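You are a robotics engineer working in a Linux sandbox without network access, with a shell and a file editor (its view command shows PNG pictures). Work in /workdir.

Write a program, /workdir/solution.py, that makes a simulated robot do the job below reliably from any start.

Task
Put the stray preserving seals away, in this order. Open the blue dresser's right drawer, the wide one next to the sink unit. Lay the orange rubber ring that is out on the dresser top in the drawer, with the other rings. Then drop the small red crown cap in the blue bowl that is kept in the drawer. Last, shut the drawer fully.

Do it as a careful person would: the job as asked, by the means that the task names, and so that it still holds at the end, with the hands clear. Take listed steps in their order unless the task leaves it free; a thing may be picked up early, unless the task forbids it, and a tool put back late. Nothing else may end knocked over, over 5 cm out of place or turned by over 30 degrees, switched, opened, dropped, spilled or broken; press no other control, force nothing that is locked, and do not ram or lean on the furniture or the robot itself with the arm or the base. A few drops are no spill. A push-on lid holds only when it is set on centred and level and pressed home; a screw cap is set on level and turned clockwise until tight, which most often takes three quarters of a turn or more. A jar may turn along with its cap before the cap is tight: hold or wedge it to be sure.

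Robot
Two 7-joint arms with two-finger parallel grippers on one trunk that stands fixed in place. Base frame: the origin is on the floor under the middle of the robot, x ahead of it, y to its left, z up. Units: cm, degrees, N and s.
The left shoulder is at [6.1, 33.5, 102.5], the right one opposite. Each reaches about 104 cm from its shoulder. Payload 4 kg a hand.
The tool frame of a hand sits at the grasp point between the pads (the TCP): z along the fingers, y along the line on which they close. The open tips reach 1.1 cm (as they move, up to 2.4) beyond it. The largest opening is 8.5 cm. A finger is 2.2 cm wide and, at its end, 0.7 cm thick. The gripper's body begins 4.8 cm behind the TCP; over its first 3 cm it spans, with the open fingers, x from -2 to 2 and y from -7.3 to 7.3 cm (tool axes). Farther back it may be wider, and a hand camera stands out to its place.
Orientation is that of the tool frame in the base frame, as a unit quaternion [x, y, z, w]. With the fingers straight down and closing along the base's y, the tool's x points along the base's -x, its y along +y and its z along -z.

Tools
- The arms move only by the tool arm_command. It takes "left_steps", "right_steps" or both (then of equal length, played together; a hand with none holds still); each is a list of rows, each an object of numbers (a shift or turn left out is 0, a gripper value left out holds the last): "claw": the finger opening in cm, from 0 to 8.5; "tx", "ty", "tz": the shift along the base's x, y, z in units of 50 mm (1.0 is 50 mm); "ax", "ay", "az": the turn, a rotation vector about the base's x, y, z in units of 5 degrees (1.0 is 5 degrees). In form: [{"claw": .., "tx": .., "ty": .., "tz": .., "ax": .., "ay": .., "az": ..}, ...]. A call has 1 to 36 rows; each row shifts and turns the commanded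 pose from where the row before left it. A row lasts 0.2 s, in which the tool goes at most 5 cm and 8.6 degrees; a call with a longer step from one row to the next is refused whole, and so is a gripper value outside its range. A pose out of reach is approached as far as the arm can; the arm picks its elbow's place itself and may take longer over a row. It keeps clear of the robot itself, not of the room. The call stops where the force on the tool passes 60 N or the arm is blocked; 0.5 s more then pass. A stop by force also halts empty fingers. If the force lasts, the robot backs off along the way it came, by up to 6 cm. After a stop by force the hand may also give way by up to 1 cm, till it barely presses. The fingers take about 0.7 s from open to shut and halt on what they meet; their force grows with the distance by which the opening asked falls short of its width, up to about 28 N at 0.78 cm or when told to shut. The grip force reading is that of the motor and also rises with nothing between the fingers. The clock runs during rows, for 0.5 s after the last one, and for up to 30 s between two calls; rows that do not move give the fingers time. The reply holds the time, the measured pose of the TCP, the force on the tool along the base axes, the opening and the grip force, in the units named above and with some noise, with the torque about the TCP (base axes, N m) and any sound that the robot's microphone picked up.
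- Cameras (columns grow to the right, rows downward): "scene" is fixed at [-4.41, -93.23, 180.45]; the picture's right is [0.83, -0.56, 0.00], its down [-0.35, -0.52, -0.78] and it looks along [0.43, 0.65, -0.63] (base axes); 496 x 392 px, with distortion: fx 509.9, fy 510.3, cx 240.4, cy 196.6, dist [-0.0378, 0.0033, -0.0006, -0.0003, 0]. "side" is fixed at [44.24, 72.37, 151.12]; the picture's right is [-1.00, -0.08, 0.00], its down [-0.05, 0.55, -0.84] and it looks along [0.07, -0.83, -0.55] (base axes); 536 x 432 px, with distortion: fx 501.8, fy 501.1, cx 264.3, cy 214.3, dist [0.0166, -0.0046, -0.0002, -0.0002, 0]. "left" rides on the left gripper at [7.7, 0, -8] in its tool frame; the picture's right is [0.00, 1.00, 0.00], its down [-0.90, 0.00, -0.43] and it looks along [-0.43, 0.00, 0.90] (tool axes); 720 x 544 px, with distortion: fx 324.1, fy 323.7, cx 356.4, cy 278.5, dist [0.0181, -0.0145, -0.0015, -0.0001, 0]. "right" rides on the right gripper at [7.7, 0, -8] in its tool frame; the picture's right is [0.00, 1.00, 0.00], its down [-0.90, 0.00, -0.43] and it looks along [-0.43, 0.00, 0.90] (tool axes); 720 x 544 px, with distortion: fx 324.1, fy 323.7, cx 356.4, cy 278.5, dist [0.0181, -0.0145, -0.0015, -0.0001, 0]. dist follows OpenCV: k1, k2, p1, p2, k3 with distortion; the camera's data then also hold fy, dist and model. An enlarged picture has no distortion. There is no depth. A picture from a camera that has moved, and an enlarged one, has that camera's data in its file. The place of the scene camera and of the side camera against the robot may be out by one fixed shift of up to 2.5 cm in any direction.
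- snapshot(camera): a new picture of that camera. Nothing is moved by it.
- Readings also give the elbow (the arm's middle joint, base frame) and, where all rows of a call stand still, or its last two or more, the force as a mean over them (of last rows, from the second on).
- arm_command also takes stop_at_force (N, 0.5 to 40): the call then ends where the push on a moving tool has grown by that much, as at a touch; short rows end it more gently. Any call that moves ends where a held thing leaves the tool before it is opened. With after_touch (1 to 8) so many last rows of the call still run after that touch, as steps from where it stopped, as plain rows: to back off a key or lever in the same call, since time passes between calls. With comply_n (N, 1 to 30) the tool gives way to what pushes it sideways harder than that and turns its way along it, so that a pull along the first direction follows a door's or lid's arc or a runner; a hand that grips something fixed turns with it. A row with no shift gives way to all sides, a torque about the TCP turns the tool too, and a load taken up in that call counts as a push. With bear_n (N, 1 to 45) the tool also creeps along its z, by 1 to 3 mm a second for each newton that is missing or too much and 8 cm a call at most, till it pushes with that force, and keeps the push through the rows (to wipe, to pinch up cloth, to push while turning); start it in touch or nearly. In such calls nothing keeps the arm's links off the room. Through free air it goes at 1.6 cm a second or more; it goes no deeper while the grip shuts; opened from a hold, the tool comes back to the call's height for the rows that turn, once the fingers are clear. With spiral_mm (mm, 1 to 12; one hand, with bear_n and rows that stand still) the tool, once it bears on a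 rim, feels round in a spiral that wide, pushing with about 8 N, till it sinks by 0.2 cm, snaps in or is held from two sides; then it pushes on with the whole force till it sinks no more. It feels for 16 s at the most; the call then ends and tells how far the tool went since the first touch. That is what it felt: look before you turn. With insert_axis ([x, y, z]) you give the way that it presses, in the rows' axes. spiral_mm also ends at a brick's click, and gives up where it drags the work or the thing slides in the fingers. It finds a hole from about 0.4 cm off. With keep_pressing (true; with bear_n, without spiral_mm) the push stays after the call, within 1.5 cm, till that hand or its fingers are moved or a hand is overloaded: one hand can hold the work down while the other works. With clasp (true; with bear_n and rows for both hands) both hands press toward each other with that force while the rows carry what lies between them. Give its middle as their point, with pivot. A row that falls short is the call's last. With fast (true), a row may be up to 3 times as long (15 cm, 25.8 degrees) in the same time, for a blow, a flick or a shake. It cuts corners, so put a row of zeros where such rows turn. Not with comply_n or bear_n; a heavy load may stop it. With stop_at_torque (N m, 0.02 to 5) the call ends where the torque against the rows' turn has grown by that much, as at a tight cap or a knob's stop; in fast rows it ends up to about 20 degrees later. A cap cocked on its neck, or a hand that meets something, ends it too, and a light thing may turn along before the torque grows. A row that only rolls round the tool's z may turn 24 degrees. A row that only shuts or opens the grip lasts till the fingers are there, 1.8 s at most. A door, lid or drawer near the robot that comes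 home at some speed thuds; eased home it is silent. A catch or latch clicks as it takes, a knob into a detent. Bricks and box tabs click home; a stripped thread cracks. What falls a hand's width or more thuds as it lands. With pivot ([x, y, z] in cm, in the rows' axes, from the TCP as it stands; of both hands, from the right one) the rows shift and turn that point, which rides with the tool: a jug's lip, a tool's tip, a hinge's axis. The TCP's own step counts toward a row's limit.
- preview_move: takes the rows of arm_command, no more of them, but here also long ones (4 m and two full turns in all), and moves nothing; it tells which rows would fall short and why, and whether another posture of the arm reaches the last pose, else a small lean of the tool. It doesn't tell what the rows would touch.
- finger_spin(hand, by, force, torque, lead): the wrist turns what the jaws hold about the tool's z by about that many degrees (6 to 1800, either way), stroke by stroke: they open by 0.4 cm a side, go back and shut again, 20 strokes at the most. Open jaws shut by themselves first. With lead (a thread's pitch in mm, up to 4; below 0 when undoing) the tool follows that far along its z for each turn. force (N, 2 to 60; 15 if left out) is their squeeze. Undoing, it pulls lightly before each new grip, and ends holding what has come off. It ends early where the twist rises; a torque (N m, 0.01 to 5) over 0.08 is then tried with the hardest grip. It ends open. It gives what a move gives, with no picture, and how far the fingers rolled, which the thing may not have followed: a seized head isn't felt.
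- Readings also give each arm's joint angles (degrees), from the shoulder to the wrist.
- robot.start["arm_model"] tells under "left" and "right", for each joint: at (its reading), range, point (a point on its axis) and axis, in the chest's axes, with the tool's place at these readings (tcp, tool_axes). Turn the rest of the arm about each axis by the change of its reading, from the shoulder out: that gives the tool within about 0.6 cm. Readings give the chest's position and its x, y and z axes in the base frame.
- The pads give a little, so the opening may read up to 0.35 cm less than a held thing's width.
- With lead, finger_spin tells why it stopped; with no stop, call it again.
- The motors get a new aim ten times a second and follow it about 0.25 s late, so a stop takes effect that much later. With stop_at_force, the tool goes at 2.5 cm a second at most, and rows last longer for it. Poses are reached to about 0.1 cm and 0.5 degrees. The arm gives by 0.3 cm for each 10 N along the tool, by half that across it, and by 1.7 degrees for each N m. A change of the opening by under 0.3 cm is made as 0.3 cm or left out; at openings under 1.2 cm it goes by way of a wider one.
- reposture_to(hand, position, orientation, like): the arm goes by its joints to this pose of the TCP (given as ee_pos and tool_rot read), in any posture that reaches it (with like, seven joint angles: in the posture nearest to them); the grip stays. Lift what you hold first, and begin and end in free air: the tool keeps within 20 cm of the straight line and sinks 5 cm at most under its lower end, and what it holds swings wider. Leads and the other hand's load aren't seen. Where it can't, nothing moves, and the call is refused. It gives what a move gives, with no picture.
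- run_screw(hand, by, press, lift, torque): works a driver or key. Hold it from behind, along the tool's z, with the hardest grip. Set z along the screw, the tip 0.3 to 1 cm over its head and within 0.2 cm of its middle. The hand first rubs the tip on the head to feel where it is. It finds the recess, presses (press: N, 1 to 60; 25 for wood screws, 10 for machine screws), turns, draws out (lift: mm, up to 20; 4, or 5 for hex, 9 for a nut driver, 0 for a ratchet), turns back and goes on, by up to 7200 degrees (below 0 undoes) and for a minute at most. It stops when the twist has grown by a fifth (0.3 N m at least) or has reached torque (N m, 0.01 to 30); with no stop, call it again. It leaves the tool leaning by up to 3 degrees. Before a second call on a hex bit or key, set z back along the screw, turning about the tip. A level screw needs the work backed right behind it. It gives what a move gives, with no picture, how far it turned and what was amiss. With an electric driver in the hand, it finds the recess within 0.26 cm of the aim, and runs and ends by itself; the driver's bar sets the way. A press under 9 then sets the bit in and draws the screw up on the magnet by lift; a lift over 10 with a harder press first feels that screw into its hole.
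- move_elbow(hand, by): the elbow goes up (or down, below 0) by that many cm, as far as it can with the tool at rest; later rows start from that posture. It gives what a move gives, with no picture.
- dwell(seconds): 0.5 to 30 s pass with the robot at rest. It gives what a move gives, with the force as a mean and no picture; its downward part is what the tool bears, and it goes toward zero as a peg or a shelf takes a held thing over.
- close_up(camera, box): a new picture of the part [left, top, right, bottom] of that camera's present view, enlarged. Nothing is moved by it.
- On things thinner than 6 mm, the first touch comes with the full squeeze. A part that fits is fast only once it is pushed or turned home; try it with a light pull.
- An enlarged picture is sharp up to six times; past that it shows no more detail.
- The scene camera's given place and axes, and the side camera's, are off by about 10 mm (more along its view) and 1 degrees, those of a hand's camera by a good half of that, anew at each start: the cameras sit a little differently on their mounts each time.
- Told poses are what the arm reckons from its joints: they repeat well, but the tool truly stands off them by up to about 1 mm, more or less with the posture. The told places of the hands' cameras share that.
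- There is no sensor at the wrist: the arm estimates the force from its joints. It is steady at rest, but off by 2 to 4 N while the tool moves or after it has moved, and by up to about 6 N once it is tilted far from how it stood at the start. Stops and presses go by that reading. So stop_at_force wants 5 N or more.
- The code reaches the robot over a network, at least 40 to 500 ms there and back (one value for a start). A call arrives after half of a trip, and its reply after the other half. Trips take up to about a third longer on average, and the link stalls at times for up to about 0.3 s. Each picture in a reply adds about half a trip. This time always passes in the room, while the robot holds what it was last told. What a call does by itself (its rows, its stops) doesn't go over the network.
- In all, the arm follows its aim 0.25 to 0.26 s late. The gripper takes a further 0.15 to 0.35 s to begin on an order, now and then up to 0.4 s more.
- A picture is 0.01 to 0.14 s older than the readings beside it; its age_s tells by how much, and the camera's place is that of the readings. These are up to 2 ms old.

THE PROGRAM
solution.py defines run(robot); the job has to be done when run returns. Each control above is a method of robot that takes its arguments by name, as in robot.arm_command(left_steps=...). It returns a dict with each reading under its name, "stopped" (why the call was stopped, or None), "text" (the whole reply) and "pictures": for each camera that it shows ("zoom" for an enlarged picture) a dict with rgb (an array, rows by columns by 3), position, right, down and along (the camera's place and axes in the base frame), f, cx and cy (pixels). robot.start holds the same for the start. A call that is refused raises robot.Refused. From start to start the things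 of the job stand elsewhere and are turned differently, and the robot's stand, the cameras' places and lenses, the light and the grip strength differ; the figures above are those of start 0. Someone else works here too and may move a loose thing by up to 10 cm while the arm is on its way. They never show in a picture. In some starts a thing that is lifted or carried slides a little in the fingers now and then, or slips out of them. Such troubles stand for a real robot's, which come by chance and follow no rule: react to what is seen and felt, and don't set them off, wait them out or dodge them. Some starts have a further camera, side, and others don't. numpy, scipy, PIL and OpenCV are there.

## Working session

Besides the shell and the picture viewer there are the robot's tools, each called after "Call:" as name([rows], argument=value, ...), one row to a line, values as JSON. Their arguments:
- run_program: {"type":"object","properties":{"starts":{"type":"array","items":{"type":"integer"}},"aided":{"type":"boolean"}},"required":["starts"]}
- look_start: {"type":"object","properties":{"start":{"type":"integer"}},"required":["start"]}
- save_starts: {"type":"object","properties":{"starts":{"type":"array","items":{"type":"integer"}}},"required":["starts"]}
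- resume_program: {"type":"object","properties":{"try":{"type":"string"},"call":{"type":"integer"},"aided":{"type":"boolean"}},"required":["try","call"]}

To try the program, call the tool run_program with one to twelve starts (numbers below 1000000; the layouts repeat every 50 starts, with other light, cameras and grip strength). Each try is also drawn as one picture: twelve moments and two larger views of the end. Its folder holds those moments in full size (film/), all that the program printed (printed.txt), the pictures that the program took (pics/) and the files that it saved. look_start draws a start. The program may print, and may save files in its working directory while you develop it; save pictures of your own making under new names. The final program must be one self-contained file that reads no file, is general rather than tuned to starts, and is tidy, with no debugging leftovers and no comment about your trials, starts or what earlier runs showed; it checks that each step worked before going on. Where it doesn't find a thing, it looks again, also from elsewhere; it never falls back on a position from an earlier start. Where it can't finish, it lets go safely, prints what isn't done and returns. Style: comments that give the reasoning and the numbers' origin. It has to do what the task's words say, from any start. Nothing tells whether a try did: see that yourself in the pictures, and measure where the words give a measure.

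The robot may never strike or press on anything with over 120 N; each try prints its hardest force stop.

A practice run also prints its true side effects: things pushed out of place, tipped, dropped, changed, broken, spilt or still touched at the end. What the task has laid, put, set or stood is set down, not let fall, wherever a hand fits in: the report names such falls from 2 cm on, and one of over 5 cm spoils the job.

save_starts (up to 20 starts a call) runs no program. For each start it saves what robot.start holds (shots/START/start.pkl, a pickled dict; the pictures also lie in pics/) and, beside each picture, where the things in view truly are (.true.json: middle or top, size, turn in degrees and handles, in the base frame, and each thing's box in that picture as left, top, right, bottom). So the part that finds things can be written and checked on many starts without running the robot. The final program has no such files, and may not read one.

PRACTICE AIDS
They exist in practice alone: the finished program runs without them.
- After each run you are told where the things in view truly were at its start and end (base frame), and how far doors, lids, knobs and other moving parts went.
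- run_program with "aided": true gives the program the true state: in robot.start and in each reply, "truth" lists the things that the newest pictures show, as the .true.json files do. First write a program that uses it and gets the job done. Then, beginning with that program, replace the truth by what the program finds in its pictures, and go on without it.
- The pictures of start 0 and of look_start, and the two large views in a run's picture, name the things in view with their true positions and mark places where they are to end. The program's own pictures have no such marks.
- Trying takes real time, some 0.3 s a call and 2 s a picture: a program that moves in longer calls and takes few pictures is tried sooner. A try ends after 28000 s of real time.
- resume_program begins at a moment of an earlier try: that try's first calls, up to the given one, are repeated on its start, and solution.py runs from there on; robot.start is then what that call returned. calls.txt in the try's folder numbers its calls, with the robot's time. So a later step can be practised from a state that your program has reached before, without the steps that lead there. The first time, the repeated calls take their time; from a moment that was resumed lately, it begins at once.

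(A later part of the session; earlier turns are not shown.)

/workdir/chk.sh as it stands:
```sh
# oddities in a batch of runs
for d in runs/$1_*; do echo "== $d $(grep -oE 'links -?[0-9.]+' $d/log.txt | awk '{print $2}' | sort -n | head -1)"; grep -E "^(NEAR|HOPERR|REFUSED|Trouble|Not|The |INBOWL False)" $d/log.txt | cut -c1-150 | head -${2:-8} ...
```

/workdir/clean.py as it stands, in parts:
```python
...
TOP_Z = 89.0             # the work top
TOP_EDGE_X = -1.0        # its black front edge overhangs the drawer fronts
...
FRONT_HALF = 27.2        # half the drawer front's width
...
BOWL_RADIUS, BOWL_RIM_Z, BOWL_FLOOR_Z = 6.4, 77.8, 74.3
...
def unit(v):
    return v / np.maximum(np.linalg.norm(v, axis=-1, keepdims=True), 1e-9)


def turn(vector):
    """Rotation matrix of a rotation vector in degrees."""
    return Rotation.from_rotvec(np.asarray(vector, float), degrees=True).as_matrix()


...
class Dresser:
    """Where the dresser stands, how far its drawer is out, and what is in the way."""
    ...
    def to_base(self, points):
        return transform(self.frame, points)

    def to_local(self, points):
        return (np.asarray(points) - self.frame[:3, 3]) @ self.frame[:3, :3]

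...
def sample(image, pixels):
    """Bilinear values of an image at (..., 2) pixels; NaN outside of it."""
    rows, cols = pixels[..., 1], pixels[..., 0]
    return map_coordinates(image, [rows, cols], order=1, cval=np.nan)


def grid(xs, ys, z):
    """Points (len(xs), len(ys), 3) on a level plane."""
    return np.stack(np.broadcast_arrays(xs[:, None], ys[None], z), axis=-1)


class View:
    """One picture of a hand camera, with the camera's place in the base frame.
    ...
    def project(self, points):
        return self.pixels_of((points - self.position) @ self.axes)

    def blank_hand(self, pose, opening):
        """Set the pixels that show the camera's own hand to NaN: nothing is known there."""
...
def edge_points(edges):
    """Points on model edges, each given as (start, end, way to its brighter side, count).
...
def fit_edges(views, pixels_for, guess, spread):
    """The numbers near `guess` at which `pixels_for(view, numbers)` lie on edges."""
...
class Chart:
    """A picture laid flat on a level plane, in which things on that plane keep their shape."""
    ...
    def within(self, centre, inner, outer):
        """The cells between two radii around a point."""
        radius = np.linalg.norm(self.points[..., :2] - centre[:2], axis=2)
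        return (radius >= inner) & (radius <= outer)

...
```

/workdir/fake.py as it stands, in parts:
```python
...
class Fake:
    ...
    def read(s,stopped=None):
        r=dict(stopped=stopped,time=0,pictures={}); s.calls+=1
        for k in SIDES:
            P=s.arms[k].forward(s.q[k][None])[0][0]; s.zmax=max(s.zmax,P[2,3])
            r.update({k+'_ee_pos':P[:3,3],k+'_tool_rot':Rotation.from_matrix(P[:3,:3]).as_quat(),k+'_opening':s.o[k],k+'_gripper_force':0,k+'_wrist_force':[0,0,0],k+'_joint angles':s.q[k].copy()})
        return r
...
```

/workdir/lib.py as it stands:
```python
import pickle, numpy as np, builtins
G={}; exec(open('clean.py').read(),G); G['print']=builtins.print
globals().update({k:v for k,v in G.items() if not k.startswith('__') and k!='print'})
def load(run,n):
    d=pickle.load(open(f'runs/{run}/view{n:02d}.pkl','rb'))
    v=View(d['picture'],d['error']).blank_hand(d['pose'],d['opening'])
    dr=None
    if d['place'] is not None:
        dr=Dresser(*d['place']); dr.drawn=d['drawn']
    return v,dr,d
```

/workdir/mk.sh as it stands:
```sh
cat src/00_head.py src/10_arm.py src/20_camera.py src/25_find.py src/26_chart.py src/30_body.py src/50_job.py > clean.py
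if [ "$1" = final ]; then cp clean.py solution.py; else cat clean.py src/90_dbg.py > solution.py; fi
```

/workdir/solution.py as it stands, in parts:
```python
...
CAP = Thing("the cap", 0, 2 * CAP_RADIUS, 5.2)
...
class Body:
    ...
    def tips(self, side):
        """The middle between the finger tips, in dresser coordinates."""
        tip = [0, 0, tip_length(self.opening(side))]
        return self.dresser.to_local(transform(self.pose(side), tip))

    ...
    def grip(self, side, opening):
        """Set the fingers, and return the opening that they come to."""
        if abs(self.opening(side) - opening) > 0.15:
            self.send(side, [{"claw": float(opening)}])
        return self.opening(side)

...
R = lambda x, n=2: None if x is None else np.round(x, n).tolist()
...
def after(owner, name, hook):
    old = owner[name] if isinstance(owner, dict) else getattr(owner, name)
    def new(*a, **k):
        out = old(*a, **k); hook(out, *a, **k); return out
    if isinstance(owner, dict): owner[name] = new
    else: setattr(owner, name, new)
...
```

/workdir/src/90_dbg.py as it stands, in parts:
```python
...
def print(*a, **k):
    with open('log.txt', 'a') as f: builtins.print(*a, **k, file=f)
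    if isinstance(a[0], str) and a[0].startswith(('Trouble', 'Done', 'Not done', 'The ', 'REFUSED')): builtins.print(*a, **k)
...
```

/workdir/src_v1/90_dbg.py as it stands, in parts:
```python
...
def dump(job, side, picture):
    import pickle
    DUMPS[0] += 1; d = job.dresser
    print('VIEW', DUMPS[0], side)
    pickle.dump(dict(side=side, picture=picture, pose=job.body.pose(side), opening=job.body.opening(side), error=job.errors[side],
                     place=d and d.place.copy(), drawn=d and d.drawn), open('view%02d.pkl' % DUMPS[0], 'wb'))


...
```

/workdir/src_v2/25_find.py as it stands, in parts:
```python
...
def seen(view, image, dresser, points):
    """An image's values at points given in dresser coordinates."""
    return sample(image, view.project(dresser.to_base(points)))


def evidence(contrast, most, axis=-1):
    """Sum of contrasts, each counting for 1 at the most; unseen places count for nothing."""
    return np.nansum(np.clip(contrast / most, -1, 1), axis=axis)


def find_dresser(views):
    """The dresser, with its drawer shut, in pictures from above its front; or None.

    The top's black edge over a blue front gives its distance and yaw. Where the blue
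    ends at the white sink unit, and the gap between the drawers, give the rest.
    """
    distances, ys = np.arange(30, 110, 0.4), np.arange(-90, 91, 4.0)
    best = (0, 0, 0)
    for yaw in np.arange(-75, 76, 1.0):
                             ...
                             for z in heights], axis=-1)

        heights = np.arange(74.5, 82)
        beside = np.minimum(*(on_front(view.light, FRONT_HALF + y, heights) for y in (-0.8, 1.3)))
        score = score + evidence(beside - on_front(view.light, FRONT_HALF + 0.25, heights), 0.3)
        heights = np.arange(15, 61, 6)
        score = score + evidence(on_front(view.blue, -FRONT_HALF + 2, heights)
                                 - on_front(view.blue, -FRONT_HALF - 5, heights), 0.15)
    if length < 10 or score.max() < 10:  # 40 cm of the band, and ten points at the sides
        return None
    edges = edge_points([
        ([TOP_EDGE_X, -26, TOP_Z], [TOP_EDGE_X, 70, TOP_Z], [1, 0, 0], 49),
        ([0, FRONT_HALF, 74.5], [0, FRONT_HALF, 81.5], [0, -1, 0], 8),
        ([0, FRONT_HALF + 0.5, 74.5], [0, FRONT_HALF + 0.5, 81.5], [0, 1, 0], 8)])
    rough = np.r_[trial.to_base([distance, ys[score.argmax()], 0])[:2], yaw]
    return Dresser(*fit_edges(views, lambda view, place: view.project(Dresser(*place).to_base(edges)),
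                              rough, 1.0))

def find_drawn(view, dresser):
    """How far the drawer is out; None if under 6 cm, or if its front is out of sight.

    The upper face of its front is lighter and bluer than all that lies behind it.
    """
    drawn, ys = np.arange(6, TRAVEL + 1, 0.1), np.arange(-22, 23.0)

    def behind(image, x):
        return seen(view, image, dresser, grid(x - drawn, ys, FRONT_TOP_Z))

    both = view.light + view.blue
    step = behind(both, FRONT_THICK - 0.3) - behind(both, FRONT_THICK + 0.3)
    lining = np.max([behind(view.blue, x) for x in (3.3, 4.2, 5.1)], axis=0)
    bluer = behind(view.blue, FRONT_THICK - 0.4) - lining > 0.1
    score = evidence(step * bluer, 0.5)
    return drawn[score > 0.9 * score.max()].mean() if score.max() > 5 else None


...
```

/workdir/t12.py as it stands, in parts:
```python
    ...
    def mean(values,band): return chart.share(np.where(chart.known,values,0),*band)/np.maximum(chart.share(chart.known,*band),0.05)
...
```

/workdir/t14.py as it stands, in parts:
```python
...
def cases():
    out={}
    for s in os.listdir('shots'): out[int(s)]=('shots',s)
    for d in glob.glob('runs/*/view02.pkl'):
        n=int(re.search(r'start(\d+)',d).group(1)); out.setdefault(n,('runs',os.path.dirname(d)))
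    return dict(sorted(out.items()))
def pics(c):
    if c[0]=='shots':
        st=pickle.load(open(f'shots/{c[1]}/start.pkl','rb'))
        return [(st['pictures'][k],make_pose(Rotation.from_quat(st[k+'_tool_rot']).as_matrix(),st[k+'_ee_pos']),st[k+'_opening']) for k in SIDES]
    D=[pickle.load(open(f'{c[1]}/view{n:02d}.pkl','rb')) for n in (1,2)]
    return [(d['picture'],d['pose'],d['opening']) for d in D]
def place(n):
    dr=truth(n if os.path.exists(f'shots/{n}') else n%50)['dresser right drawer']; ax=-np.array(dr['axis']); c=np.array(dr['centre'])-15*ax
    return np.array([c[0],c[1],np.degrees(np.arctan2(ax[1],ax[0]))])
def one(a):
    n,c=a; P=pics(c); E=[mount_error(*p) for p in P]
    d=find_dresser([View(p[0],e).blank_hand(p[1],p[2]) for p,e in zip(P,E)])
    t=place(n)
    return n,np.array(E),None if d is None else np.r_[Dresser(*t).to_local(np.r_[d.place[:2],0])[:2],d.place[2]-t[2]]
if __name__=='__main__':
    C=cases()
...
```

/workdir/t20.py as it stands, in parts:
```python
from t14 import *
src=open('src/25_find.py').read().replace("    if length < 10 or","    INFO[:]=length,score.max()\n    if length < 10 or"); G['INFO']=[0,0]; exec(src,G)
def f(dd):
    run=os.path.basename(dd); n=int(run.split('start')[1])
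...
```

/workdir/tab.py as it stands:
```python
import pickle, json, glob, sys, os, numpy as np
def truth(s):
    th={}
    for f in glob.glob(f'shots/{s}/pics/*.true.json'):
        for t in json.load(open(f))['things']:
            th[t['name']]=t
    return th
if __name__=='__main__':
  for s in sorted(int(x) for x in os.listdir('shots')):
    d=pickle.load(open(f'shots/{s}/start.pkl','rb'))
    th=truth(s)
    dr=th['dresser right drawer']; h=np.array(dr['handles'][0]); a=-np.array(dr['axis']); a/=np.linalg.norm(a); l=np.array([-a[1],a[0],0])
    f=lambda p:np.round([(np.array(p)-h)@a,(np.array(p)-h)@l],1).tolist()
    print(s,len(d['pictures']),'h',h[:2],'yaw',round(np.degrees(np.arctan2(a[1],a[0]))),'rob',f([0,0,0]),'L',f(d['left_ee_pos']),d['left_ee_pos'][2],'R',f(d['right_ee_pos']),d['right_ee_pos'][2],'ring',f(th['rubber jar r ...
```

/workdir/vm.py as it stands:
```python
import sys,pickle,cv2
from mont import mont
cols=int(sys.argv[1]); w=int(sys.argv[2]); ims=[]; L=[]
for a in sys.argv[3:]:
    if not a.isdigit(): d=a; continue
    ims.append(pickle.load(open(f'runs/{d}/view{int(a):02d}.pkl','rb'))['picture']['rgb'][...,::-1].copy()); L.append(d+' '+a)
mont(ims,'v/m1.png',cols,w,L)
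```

```bash
cd /workdir; sh mk.sh; grep -h -E "DRESSER|ANEW|RAIL" runs/021_*/log.txt; grep -B6 -A8 REFUSED runs/021_start2043/log.txt | cut -c1-170 | head -30; grep -i refus runs/021_start2043/calls.txt | cut -c1-400; sh chk.sh 021 0; python vm.py 3 480 021_start42 1 3 5 2 4 6
```

```text
DRESSER [69.55, 5.78, -0.03] {'left': [-0.18, -0.22, -0.51, -0.05, 0.28, 0.34], 'right': [1.17, -0.18, 0.59, -0.33, 0.04, 0.1]}
ANEW [69.77, 5.84, 0.22] {'left': [-0.18, -0.22, -0.51, -0.05, 0.28, 0.34], 'right': [1.16, -0.15, 0.62, -0.14, 0.12, 0.11]}
RAIL [69.48, 5.84, 0.22]
DRESSER [66.19, 10.87, 44.8] {'left': [-0.05, -0.13, -1.16, -0.25, 0.11, -0.15], 'right': [0.31, -0.18, -0.63, -0.07, 0.24, 0.57]}
ANEW [66.17, 11.12, 45.04] {'left': [-0.05, -0.13, -1.16, -0.25, 0.11, -0.15], 'right': [0.37, -0.22, -0.62, -0.12, 0.25, 0.76]}
RAIL [66.06, 11.01, 45.04]
DRESSER [52.43, 46.37, 45.07] {'left': [-0.32, 0.52, -0.79, 0.01, -0.03, -0.52], 'right': [-0.69, 0.12, -0.02, -0.2, 0.24, 0.11]}
ANEW [51.95, 46.52, 45.06] {'left': [-0.22, 0.41, -0.84, -0.06, -0.2, -0.53], 'right': [-0.69, 0.12, -0.02, -0.2, 0.24, 0.11]}
RAIL [51.85, 46.42, 45.06]
DRESSER [60.47, -16.78, -44.59] {'left': [0.4, 0.59, 0.18, -0.01, 0.08, 0.19], 'right': [0.01, 0.01, -0.66, -0.2, 0.36, 0.31]}
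ANEW [60.31, -16.88, -44.67] {'left': [0.32, 0.51, 0.19, 0.16, 0.04, 0.15], 'right': [0.01, 0.01, -0.66, -0.2, 0.36, 0.31]}
RAIL [60.29, -16.85, -44.67]
DRESSER [66.19, 10.87, 44.8] {'left': [-0.05, -0.13, -1.16, -0.25, 0.11, -0.15], 'right': [0.31, -0.18, -0.63, -0.07, 0.24, 0.57]}
  t14 l tip [-6.65, 64.58, 112.9] F [-1.6, 0.6, 2.4] o 8.51 0.1 q [69, 11, 147, 97, -6, 93, -102] links 7.7 hop err 7.2  
  t16 r tip [-40.94, 12.96, 105.71] F [1.0, 0.6, 0.3] o 3.2 0.0 q [39, 9, -12, 91, 2, 81, 129] links 9.9   
  t19 r tip [-40.61, 25.33, 98.5] F [-0.8, -1.6, 1.2] o 3.2 0.1 q [31, 29, -13, 92, -30, 82, 121] links 14.6 hop err 1.0  
  t21 r tip [-30.44, 29.84, 97.82] F [-1.4, -2.0, 2.2] o 3.2 0.0 q [22, 50, -14, 94, -62, 82, 115] links 19.5 hop err 2.5  
  t23 r tip [-22.79, 26.64, 96.03] F [2.1, -1.4, 3.7] o 3.2 0.0 q [17, 60, -15, 94, -78, 81, 111] links 19.3 hop err 2.7  
REFUSED hop [19.0, 60.0, -12.0, 94.0, -79.0, 83.0, 112.0]
  t25 r tip [-15.73, 19.85, 91.15] F [1.1, -2.4, 3.4] o 3.2 0.0 q [15, 70, -12, 95, -96, 84, 109] links 19.0 hop err 1.2  
REFUSED hop [15.0, 70.0, -11.0, 95.0, -96.0, 85.0, 109.0]
  t25 r tip [-15.73, 19.85, 91.15] F [1.1, -2.4, 3.4] o 3.2 0.0 q [15, 70, -12, 95, -96, 84, 109] links 19.0 hop err 1.2  
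  t27 r tip [-11.71, -0.03, 71.73] F [4.2, -0.9, 2.9] o 3.2 0.0 q [7, 91, -11, 96, -128, 86, 102] links 18.7 hop err 0.6  
  t28 r tip [-11.68, -0.02, 71.86] F [4.2, -0.6, 2.2] o 3.2 0.1 q [7, 90, -11, 97, -128, 86, 102] links 18.7   
PLAN the drawer's rail right 2.26 best 2.24 (90, 15) (90, 15) [-14.0, -1.0, 72.0] [7, 90, -11, 97, -128, 86, 102] l2:51+0 r2:160+0
  t33 r tip [-4.5, 0.03, 71.86] F [1.9, 0.5, 1.3] o 3.2 0.1 q [11, 91, -14, 85, -131, 77, 96] links 21.8 {'stop_at_force': 12} stopped in row 21 (right hand): the force o
FEEL True [-4.5, 0.03, 71.86]
  t35 r tip [-11.72, -0.03, 71.82] F [4.6, -0.1, 2.3] o 3.2 0.0 q [7, 90, -12, 97, -128, 85, 103] links 18.6   
Trouble: the drawer's front was not felt where it was seen.
== runs/021_start138 4.1
== runs/021_start2043 4.4
== runs/021_start2051 6.1
== runs/021_start42 3.1
```

View /workdir/v/m1.png

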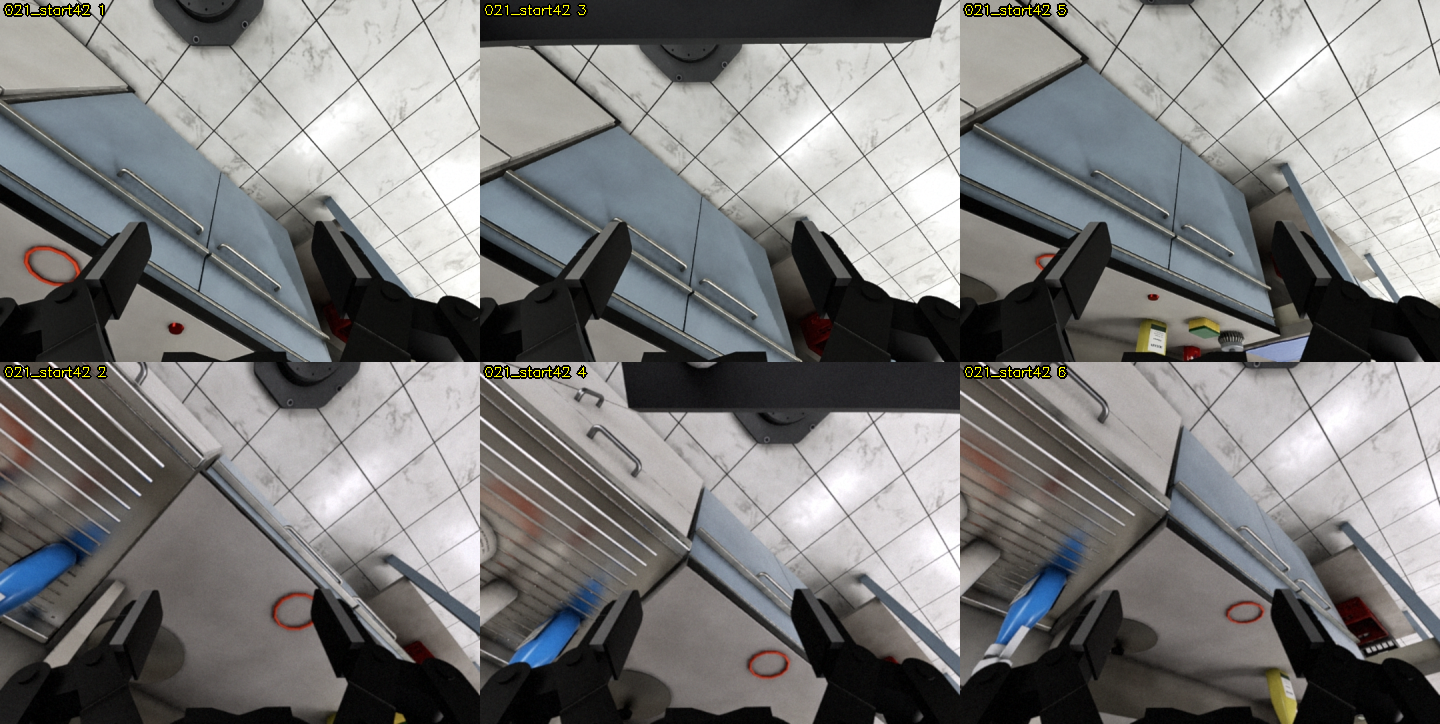

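```bash
cd /workdir; cat > t21.py <<'E'
from t14 import *
src=open('src/25_find.py').read().replace("    if length < 10 or score.max() < 10:","    INFO[:]=length,score.max()\n    if False:"); G['INFO']=[0,0]; exec(src,G)
R0={r[0]:r for r in pickle.load(open('es3.pkl','rb'))}
def res(V,n):
    d=G['find_dresser'](V); t=place(n)
    return np.round(G['INFO'],1).tolist(),np.r_[Dresser(*t).to_local(np.r_[d.place[:2],0])[:2],d.place[2]-t[2]].round(2)
def one(a):
    n,c=a; P=pics(c); V=[View(p[0],e).blank_hand(p[1],p[2]) for p,e in zip(P,R0[n][1])]
    return [(n,k,*res(v,n)) for k,v in (('both',V),('l',V[:1]),('r',V[1:]))]
if __name__=='__main__':
    C={n:c for n,c in cases().items() if n in R0}
    with Pool(2) as p: R=sum(p.map(one,C.items()),[])
    for run,n,pairs in (('021_start42',42,((3,4),(5,6))),('021_start2043',2043,((3,4),)),('021_start2051',2051,((3,4),)),('016_start136',136,((3,4),)),('013_start51',51,((3,4),))):
        for pr in pairs: print(run,pr,*res([load(run,k)[0] for k in pr],n))
    pickle.dump(R,open('fd.pkl','wb'))
    bad=lambda e: np.abs(e[:2]).max()>0.8 or abs(e[2])>1.2
    B=[r for r in R if r[1]=='both']; print('both: percentiles',np.percentile([r[2] for r in B],[0,2,5,25,50],axis=0).tolist())
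    print('low:',[(r[0],r[2],bad(r[3])) for r in B if min(r[2])<12])
    W=sorted([r for r in R if bad(r[3])],key=lambda r:-min(r[2])); print(len(W),'wrong of',len(R))
    for r in W[:12]: print(*r)
E
export OMP_NUM_THREADS=1 OPENBLAS_NUM_THREADS=1; time python t21.py
```

```text
021_start42 (3, 4) [9.300000190734863, 15.600000381469727] [ 0.32  3.34 -0.18]
021_start42 (5, 6) [19.0, 23.799999237060547] [ 0.18 -0.01  0.41]
021_start2043 (3, 4) [17.299999237060547, 17.299999237060547] [ 0.05 -0.02 -0.2 ]
021_start2051 (3, 4) [13.800000190734863, 17.600000381469727] [ 0.36 -0.19  0.07]
016_start136 (3, 4) [10.0, 21.0] [ 0.27 -0.25  0.09]
013_start51 (3, 4) [20.0, 22.600000381469727] [0.24 0.1  0.  ]
both: percentiles [[1.600000023841858, 8.100000381469727], [9.32, 16.700000762939453], [13.429999732971192, 18.88000030517578], [23.0, 23.65000057220459], [25.0, 28.299999237060547]]
low: [(42, [10.0, 19.600000381469727], np.False_), (51, [8.600000381469727, 13.800000190734863], np.True_), (136, [9.0, 25.100000381469727], np.False_), (2002, [10.300000190734863, 25.700000762939453], np.False_), (2043, [6.199999809265137, 15.399999618530273], np.True_), (2051, [1.600000023841858, 8.100000381469727], np.True_)]
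36 wrong of 501
51 both [8.600000381469727, 13.800000190734863] [0.33 1.58 0.08]
9 r [13.0, 8.100000381469727] [  0.78 -55.4    0.67]
127 r [11.0, 8.100000381469727] [ 0.29  2.8  -0.03]
2036 r [10.0, 8.100000381469727] [  0.2  -55.15   0.  ]
2066 r [12.699999809265137, 8.100000381469727] [ -0.1  -55.41  -0.34]
0 r [13.0, 8.0] [ 0.2   3.54 -0.05]
3 r [10.899999618530273, 8.0] [-1.000e-02 -5.501e+01 -2.500e-01]
20 r [10.600000381469727, 8.0] [ 1.200e-01 -5.494e+01 -2.000e-02]
21 r [12.0, 8.0] [0.24 1.   0.02]
33 r [9.0, 8.0] [0.  2.5 0.2]
36 r [10.5, 8.0] [  0.77 -55.49   0.7 ]
115 r [9.0, 8.0] [-0.04  5.45 -0.04]
real	3m21.348s
user	6m19.748s
sys	0m6.326s
```

```bash
cd /workdir; python - <<'E'
p='src/25_find.py'; s=open(p).read()
old=s[s.index("def find_dresser(views):"):s.index("def find_drawn(")]
new='''def find_front(views):
    """A dresser on the line of the top's black edge over a blue front; or None."""
    distances, ys = np.arange(30, 110, 0.4), np.arange(-90, 91, 4.0)
    best = (0, 0, 0)
    for yaw in np.arange(-75, 76, 1.0):
        trial, score = Dresser(0, 0, yaw), 0
        for view in views:
            # Two heights in the band keep the floor's thin joints from passing for it.
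            top, upper, lower = (seen(view, view.light, trial, grid(distances + x, ys, z))
                                 for x, z in ((0, TOP_Z), (TOP_EDGE_X, 88.4), (TOP_EDGE_X, 87)))
            front, floor = (seen(view, view.blue, trial, grid(distances + x, ys, z))
                            for x, z in ((0, 25), (-12, 0)))
            band = np.minimum((top - np.maximum(upper, lower)) / 0.6, (front - floor) / 0.1)
            score = score + evidence(np.maximum(band, 0), 1)
        best = max(best, (score.max(), yaw, distances[score.argmax()]))
    points, yaw, distance = best
    if points < 7:  # 28 cm of the edge
        return None
    return Dresser(*(turn([0, 0, yaw]) @ [distance, 0, 0])[:2], yaw)


def side_evidence(view, dresser, ys):
    """For shifts along the front: of the gap between the drawers, and of the blue's end."""
    def on_front(image, y, heights):
        return np.stack([seen(view, image, dresser, grid(np.zeros(1), ys + y, z))[0]
                         for z in heights], axis=-1)

    beside_left, gap, beside_right = (on_front(view.light, FRONT_HALF + y, np.arange(74.5, 82))
                                      for y in (1.3, 0.25, -0.8))
    own, sink = (on_front(view.blue, y - FRONT_HALF, np.arange(15, 61, 6)) for y in (2, -5))
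    return evidence(np.minimum(beside_left, beside_right) - gap, 0.3), evidence(own - sink, 0.15)


def find_dresser(views):
    """The dresser, with its drawer shut, in pictures from above its front; or None.

    The top's edge gives its distance and yaw. The gap between its drawers gives the
    rest, borne out by the place where the blue ends at the white sink unit.
    """
    dresser, ys = find_front(views), np.arange(-90, 90, 0.2)
    if dresser is None:
        return None
    edges = edge_points([
        ([TOP_EDGE_X, -26, TOP_Z], [TOP_EDGE_X, 70, TOP_Z], [1, 0, 0], 49),
        ([0, FRONT_HALF, 74.5], [0, FRONT_HALF, 81.5], [0, -1, 0], 8),
        ([0, FRONT_HALF + 0.5, 74.5], [0, FRONT_HALF + 0.5, 81.5], [0, 1, 0], 8)])
    # The thin gap may show only in the second round, once the edge has been fitted.
    for _ in range(2):
        gap, end = np.sum([side_evidence(view, dresser, ys) for view in views], axis=0)
        best = (gap + end).argmax()
        rough = np.r_[dresser.to_base([0, ys[best], 0])[:2], dresser.place[2]]
        dresser = Dresser(*fit_edges(
            views, lambda view, place: view.project(Dresser(*place).to_base(edges)), rough, 1.0))
    return dresser if min(gap[best], end[best]) > 4 else None  # half the points of a picture


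'''
s=s.replace(old,new); open(p,'w').write(s)
E
sh mk.sh
cat > t21.py <<'E'
from t14 import *
src=open('src/25_find.py').read().replace("    if points < 7:","    INFO[0]=points\n    if False:").replace("    return dresser if min(","    INFO[1:]=gap[best],end[best]; return dresser #"); G['INFO']=[0,0,0]; exec(src,G)
R0={r[0]:r for r in pickle.load(open('es3.pkl','rb'))}
def res(V,n):
    d=G['find_dresser'](V); t=place(n)
    return [round(float(x),1) for x in G['INFO']],np.r_[Dresser(*t).to_local(np.r_[d.place[:2],0])[:2],d.place[2]-t[2]].round(2).tolist()
def one(a):
    n,c=a; P=pics(c); V=[View(p[0],e).blank_hand(p[1],p[2]) for p,e in zip(P,R0[n][1])]
    return [(n,k,*res(v,n)) for k,v in (('both',V),('l',V[:1]),('r',V[1:]))]
if __name__=='__main__':
    C={n:c for n,c in cases().items() if n in R0}
    with Pool(2) as p: R=sum(p.map(one,C.items()),[])
    for run,n,pairs in (('021_start42',42,((3,4),(5,6),(7,))),('021_start2043',2043,((3,4),(5,))),('021_start2051',2051,((3,4),(5,))),('021_start138',138,((3,),)),('016_start136',136,((3,4),)),('013_start51',51,((3,4),))):
        for pr in pairs: print(run,pr,*res([load(run,k)[0] for k in pr],n))
    pickle.dump(R,open('fd.pkl','wb'))
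    bad=lambda e: np.abs(e[:2]).max()>0.8 or abs(e[2])>1.2
    ok=lambda i: i[0]>=7 and min(i[1:])>4
    B=[r for r in R if r[1]=='both']; print('both: percentiles',np.percentile([r[2] for r in B],[0,2,5,25,50],axis=0).round(1).tolist())
    print('rejected:',[r for r in B if not ok(r[2])])
    print('sd',np.std([r[3] for r in B if ok(r[2])],axis=0),np.abs([r[3] for r in B if ok(r[2])]).max(axis=0))
    W=sorted([r for r in R if bad(r[3])],key=lambda r:-min(r[2][0]/7,r[2][1]/4,r[2][2]/4)); print(len(W),'wrong of',len(R))
    for r in W[:8]: print(*r)
E
export OMP_NUM_THREADS=1 OPENBLAS_NUM_THREADS=1; time python t21.py
```

```text
021_start42 (3, 4) [9.3, 1.0, 15.4] [0.28, 0.1, -0.02]
021_start42 (5, 6) [19.0, 8.0, 15.8] [0.18, -0.01, 0.41]
021_start42 (7,) [14.0, 8.0, 7.9] [0.14, -0.19, 0.33]
021_start2043 (3, 4) [17.3, 16.0, 9.2] [0.05, -0.01, -0.2]
021_start2043 (5,) [13.9, 8.0, 6.8] [0.2, 0.18, 0.04]
021_start2051 (3, 4) [13.8, 8.0, 9.5] [0.36, -0.19, 0.1]
021_start2051 (5,) [13.1, 7.9, 4.4] [0.12, 0.26, 0.06]
021_start138 (3,) [11.7, 8.0, 7.0] [0.27, -0.05, 0.21]
016_start136 (3, 4) [10.0, 8.0, 13.0] [0.28, -0.24, 0.02]
013_start51 (3, 4) [20.0, 8.0, 14.4] [0.24, 0.1, 0.0]
both: percentiles [[1.6, 0.6, 0.1], [9.3, 7.5, 9.7], [13.4, 8.0, 12.0], [23.0, 9.5, 14.4], [25.0, 15.4, 15.4]]
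rejected: [(51, 'both', [8.6, 0.6, 9.3], [0.32, 1.95, 0.08]), (2043, 'both', [6.2, 7.5, 7.5], [-0.16, 0.11, -1.21]), (2051, 'both', [1.6, 8.0, 0.1], [-51.3, -32.1, -66.66])]
sd [0.12133754 0.1165164  0.14899071] [0.47 0.52 0.76]
33 wrong of 501
2043 both [6.2, 7.5, 7.5] [-0.16, 0.11, -1.21]
51 both [8.6, 0.6, 9.3] [0.32, 1.95, 0.08]
51 l [5.6, 2.7, 0.3] [0.36, -17.98, 0.1]
9 r [13.0, 8.0, 0.2] [0.8, -55.42, 0.7]
2002 l [2.2, 8.0, 0.1] [-22.31, -3.16, -18.35]
2036 r [10.0, 8.0, 0.1] [0.56, -54.74, 0.43]
2051 both [1.6, 8.0, 0.1] [-51.3, -32.1, -66.66]
0 r [13.0, 0.0, 8.0] [0.2, 3.59, -0.04]
real	3m31.801s
user	6m33.997s
sys	0m7.917s
```

```bash
cd /workdir; cat > t22.py <<'E'
from t14 import *
def f(dd):
    run=os.path.basename(dd); out=[]; k=0
    for l in open(dd+'/log.txt'):
        m=re.match(r'BOWL (\[.*\]|None) view (\d+)',l)
        if not m: continue
        c=eval(m.group(1)); n=int(m.group(2)); k+=1
        if c is None: out.append((run,n,k,None)); continue
        v,d,_=load(run,n); ch=Chart(v,d,BOWL_RIM_Z); c=np.array(c)
        b=sample(v.blue,v.project(d.to_base(ch.points)))
        i=ch.within(c,BOWL_RADIUS-1.2,BOWL_RADIUS); o=ch.within(c,BOWL_RADIUS,BOWL_RADIUS+1.2)&ch.known
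        s=ch.known[i].mean(); i&=ch.known
        out.append((run,n,k,[c[0],s,ch.blue[i].mean()-ch.blue[o].mean(),*np.percentile(b[i],[25,50]),np.percentile(b[o],75),np.median(ch.light[i]),np.median(ch.light[o])]))
    return out
if __name__=='__main__':
    with Pool(2) as p: R=sum(p.map(f,sorted(glob.glob('runs/01[3-6]_*')+glob.glob('runs/02*'))),[])
    print('none:',[r[:3] for r in R if r[3] is None]); print('x sight score b25 b50 out75 Lin Lout')
    for first in (True,False):
        S=[r for r in R if r[3] is not None and (r[2]==1)==first]; print(len(S)); print(np.percentile([r[3] for r in S],[0,10,50,100],axis=0).round(2))
        for r in sorted(S,key=lambda r:r[3][2])[:5]: print(r[:3],np.round(r[3],2))
E
export OMP_NUM_THREADS=1 OPENBLAS_NUM_THREADS=1; time python t22.py
```

```text
none: []
x sight score b25 b50 out75 Lin Lout
47
[[-6.78  0.22  0.87  0.33  0.57 -0.12  3.52  4.05]
 [-4.04  0.5   0.88  0.49  0.65 -0.05  4.    4.33]
 [-0.21  0.74  0.92  0.53  0.71 -0.    4.29  4.6 ]
 [ 7.18  1.    0.97  0.67  0.81  0.08  4.9   5.14]]
('021_start2051', 6, 1) [7.18 0.22 0.87 0.33 0.57 0.04 3.52 4.69]
('014_start107', 3, 1) [-1.69  0.96  0.87  0.62  0.79  0.08  4.18  4.44]
('014_start106', 3, 1) [-2.78  0.74  0.88  0.63  0.76  0.04  4.52  4.76]
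('014_start110', 3, 1) [-0.25  0.79  0.88  0.57  0.71 -0.01  4.16  4.15]
('014_start117', 3, 1) [1.43 0.67 0.88 0.59 0.69 0.04 4.51 4.67]
46
[[-6.48  0.36  0.75  0.3   0.56 -0.1   3.4   3.63]
 [-3.93  0.5   0.79  0.35  0.62 -0.08  4.    4.06]
 [ 0.13  0.67  0.83  0.45  0.7  -0.04  4.31  4.4 ]
 [ 7.14  0.89  0.96  0.75  0.88  0.01  4.91  5.29]]
('013_start42', 12, 2) [ 1.82  0.5   0.75  0.35  0.74 -0.09  3.97  4.15]
('015_start118', 12, 2) [-0.7   0.83  0.77  0.33  0.56 -0.1   4.34  4.35]
('021_start42', 17, 2) [ 1.67  0.53  0.77  0.43  0.76 -0.08  3.99  4.09]
('016_start143', 16, 2) [ 1.07  0.54  0.79  0.48  0.72 -0.09  4.    3.7 ]
('013_start3', 12, 2) [ 1.32  0.56  0.79  0.37  0.72 -0.03  4.4   4.01]
real	0m17.743s
user	0m30.403s
sys	0m2.709s
```

```bash
cd /workdir; for d in runs/01[3-6]_* runs/02*; do grep -B3 "slipped out" $d/log.txt | grep -v "^--" | sed -E 's/ F \[[^]]*\]//; s/ q \[[^]]*\]//' | cut -c1-200 | sed "s|^|${d#runs/} |"; done | grep -v Trouble | cut -c1-190
```

```text
014_start115   t162 r tip [17.47, 16.46, 92.58] o 3.04 42.7 links 18.7   
014_start115   t166 r tip [6.92, -13.31, 91.93] o 2.81 0.9 links 15.8   
014_start115   t167 r tip [6.53, -13.45, 91.91] o 0.0 32.4 links 15.6  stopped in row 1 (right hand): the held thing left the tool; the commanded pose is now the measured one 
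014_start117   t193 l tip [11.08, 12.99, 91.17] o 3.08 36.4 links 11.9   
014_start117   t195 l tip [8.33, 12.76, 93.91] o 3.08 36.7 links 13.5   
014_start117   t197 l tip [7.14, -2.03, 92.76] o 0.0 23.5 links 16.9  stopped in row 8 (left hand): the held thing left the tool; the commanded pose is now the measured one 
016_start130   t190 l tip [12.48, 14.21, 91.37] o 3.04 34.5 links 20.9   
016_start130   t192 l tip [8.22, 13.96, 93.04] o 3.04 35.0 links 20.9   
016_start130   t194 l tip [7.58, 1.16, 92.43] o 0.0 27.0 links 23.9  stopped in row 7 (left hand): the held thing left the tool; the commanded pose is now the measured one 
016_start132 GRIP 3.08
016_start132   t174 l tip [19.57, 7.21, 91.18] o 3.08 41.7 links 10.1   
016_start132   t175 l tip [16.2, 7.02, 93.53] o 0.0 27.3 links 13.1  stopped in row 4 (left hand): the held thing left the tool; the commanded pose is now the measured one 
016_start139   t181 l tip [27.89, 0.15, 91.32] o 2.99 38.7 links 13.1   
016_start139   t183 l tip [23.01, -0.04, 92.74] o 2.99 39.0 links 16.2   
016_start139   t185 l tip [10.29, -11.7, 92.16] o 0.0 31.7 links 18.7  stopped in row 9 (left hand): the held thing left the tool; the commanded pose is now the measured one 
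016_start140   t184 l tip [12.58, 26.92, 91.39] o 3.07 22.9 links 14.4   
016_start140   t185 l tip [8.89, 26.66, 93.44] o 3.07 22.7 links 17.3   
016_start140   t188 l tip [7.32, 2.57, 92.45] o 0.0 18.7 links 21.9  stopped in row 13 (left hand): the held thing left the tool; the commanded pose is now the measured one 
021_start2051 GRIP 3.08
021_start2051   t162 l tip [23.02, 14.7, 91.41] o 3.08 33.0 links 11.8   
021_start2051   t163 l tip [19.13, 14.61, 92.78] o 0.0 26.4 links 12.2  stopped in row 4 (left hand): the held thing left the tool; the commanded pose is now the measured one 
021_start2051   t190 l tip [22.47, 14.53, 91.45] o 3.08 32.8 links 12.2   
021_start2051   t191 l tip [18.08, 14.47, 93.07] o 3.08 32.9 links 11.5   
021_start2051   t195 l tip [8.19, -9.99, 92.18] o 0.0 26.7 links 14.7  stopped in row 15 (left hand): the held thing left the tool; the commanded pose is now the measured one 
```

```bash
cd /workdir; for d in runs/01[3-6]_* runs/02*; do grep -E "^(PLAN the cap|Trouble: the cap (slipped|no longer))" $d/log.txt | sed -E 's/PLAN the cap (l|r)[a-z]* [0-9.]+ best [0-9.]+ \(([0-9]+), [-0-9]+\).*/\2/; s/Trouble: the cap slipped.*/SLIP/; s/Trouble: the cap no longer.*/MOVED/' | tr '\n' ' ' | sed "s|^|${d#runs/*start}: |; s/$/| /"; done; echo; grep -B2 -A3 "o 2.81" runs/014_start115/log.txt | cut -c1-200; grep -A12 "PLAN the cap" runs/016_start132/log.txt | sed -n 8,22p | cut -c1-330
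```

```text
13: 40 MOVED 30 | 16: 40 | 23: 50 | 26: 57 | 3: 10 | 41: 40 | 42: 30 | 51: 50 | 104: 40 | 105: 40 | 106: 50 | 107: 40 | 108: 40 | 109: 50 MOVED 57 | 110: 30 | 111: 50 | 112: 40 | 114: 50 | 115: 57 SLIP 10 | 117: 30 SLIP 40 | 100: 30 MOVED 20 | 102: 50 | 118: 40 | 119: 40 | 120: 20 | 121: 50 | 122: 40 | 124: 40 | 125: 50 | 127: 57 | 128: 10 | 129: 30 | 130: 50 SLIP 50 | 131: 30 | 132: 30 MOVED 40 SLIP 30 | 133: 30 | 134: 50 | 135: 30 | 136: 40 | 137: 50 MOVED 50 MOVED 50 MOVED 50 MOVED 50 MOVED 50 MOVED 50 MOVED 50 MOVED | 139: 57 SLIP 30 | 140: 40 SLIP 40 | 143: 50 | 138: 40 | 2043: 30 MOVED 40 | 2051: 50 SLIP 50 SLIP 20 | 42: 40 | 
  t160 r tip [21.9, 16.49, 91.48] F [0.4, -3.5, -1.6] o 3.04 42.5 q [25, 76, -50, 31, -79, -52, 110] links 16.3   
  t162 r tip [17.47, 16.46, 92.58] F [-0.3, -1.6, -1.2] o 3.04 42.7 q [23, 70, -48, 47, -76, -55, 97] links 18.7   
  t166 r tip [6.92, -13.31, 91.93] F [-0.9, -1.5, -0.2] o 2.81 0.9 q [-17, 49, -49, 106, -50, -46, 63] links 15.8   
  t167 r tip [6.53, -13.45, 91.91] F [0.2, -4.2, -1.2] o 0.0 32.4 q [-17, 49, -50, 107, -50, -46, 62] links 15.6  stopped in row 1 (right hand): the held thing left the tool; the commanded pose is now
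Trouble: the cap slipped out of the fingers.
  t168 r tip [6.34, -13.47, 92.03] F [0.1, -4.7, -1.2] o 4.45 0.1 q [-17, 49, -49, 107, -50, -46, 62] links 15.6   
  t156 l tip [-21.6, 5.01, 107.96] F [0.4, -2.5, 0.3] o 8.53 0.1 q [20, 14, -60, 123, 82, 71, -124] links 8.4   
PLAN look at the dresser top left 0.9 best 0.9 (60, 0) (60, 0) [-23.0, 5.0, 108.0] [20, 14, -60, 123, 82, 71, -124] r2:0+0 l2:99+0
VIEW 11 left
FOUND the cap [18.35, 7.01, 89.0] view 11
  t156 r tip [-46.43, -57.02, 112.91] F [0.4, 1.6, 0.2] o 8.53 0.1 q [-13, -12, 39, 97, 7, 92, -128] links 10.1 hop err 0.2  
  t159 l tip [-20.78, 5.01, 107.48] F [0.4, -2.5, 0.3] o 5.24 0.0 q [20, 14, -60, 123, 82, 71, -124] links 8.4   
--
PLAN the cap left 2.8 best 2.8 (40, 0) (45, 0) [-5.0, -15.0, 78.0] [4, 54, -47, 68, 76, 52, -68] r2:0+0 l2:93+0
VIEW 12 left
AIM [18.87, 7.12, 89.0] view 12
  t167 l tip [19.59, 7.02, 90.68] F [-0.9, -0.8, 1.8] o 5.24 0.1 q [6, 60, -45, 60, 76, 50, -63] links 10.6   
VIEW 13 left
AIM [18.92, 7.14, 89.0] view 13
  t170 l tip [19.59, 7.03, 89.73] F [0.0, -1.8, 2.4] o 5.24 0.3 q [6, 60, -44, 61, 77, 48, -65] links 11.3 {'stop_at_force': 6.0} stopped in row 9 (left hand): the force on the tool changed by as much as was asked; the commanded pose now lies on the row's line, as far along as the tool got 
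FEEL True [19.59, 7.03, 89.73]
```

```bash
cd /workdir; sh mk.sh; cat > inj1.py <<'E'
DONE = set()
def _drop(way, j, thing, centre, rated):
    if thing is CAP and thing not in DONE:
        DONE.add(thing); side = j.held[0]
        j.body.grip(side, 4.5); j.body.grip(side, 0); print('INJECT', R(j.body.tips(side)))
after(Job, 'pick_up', _drop)
E
cat inj1.py >> solution.py
```

```text
(no output)
```

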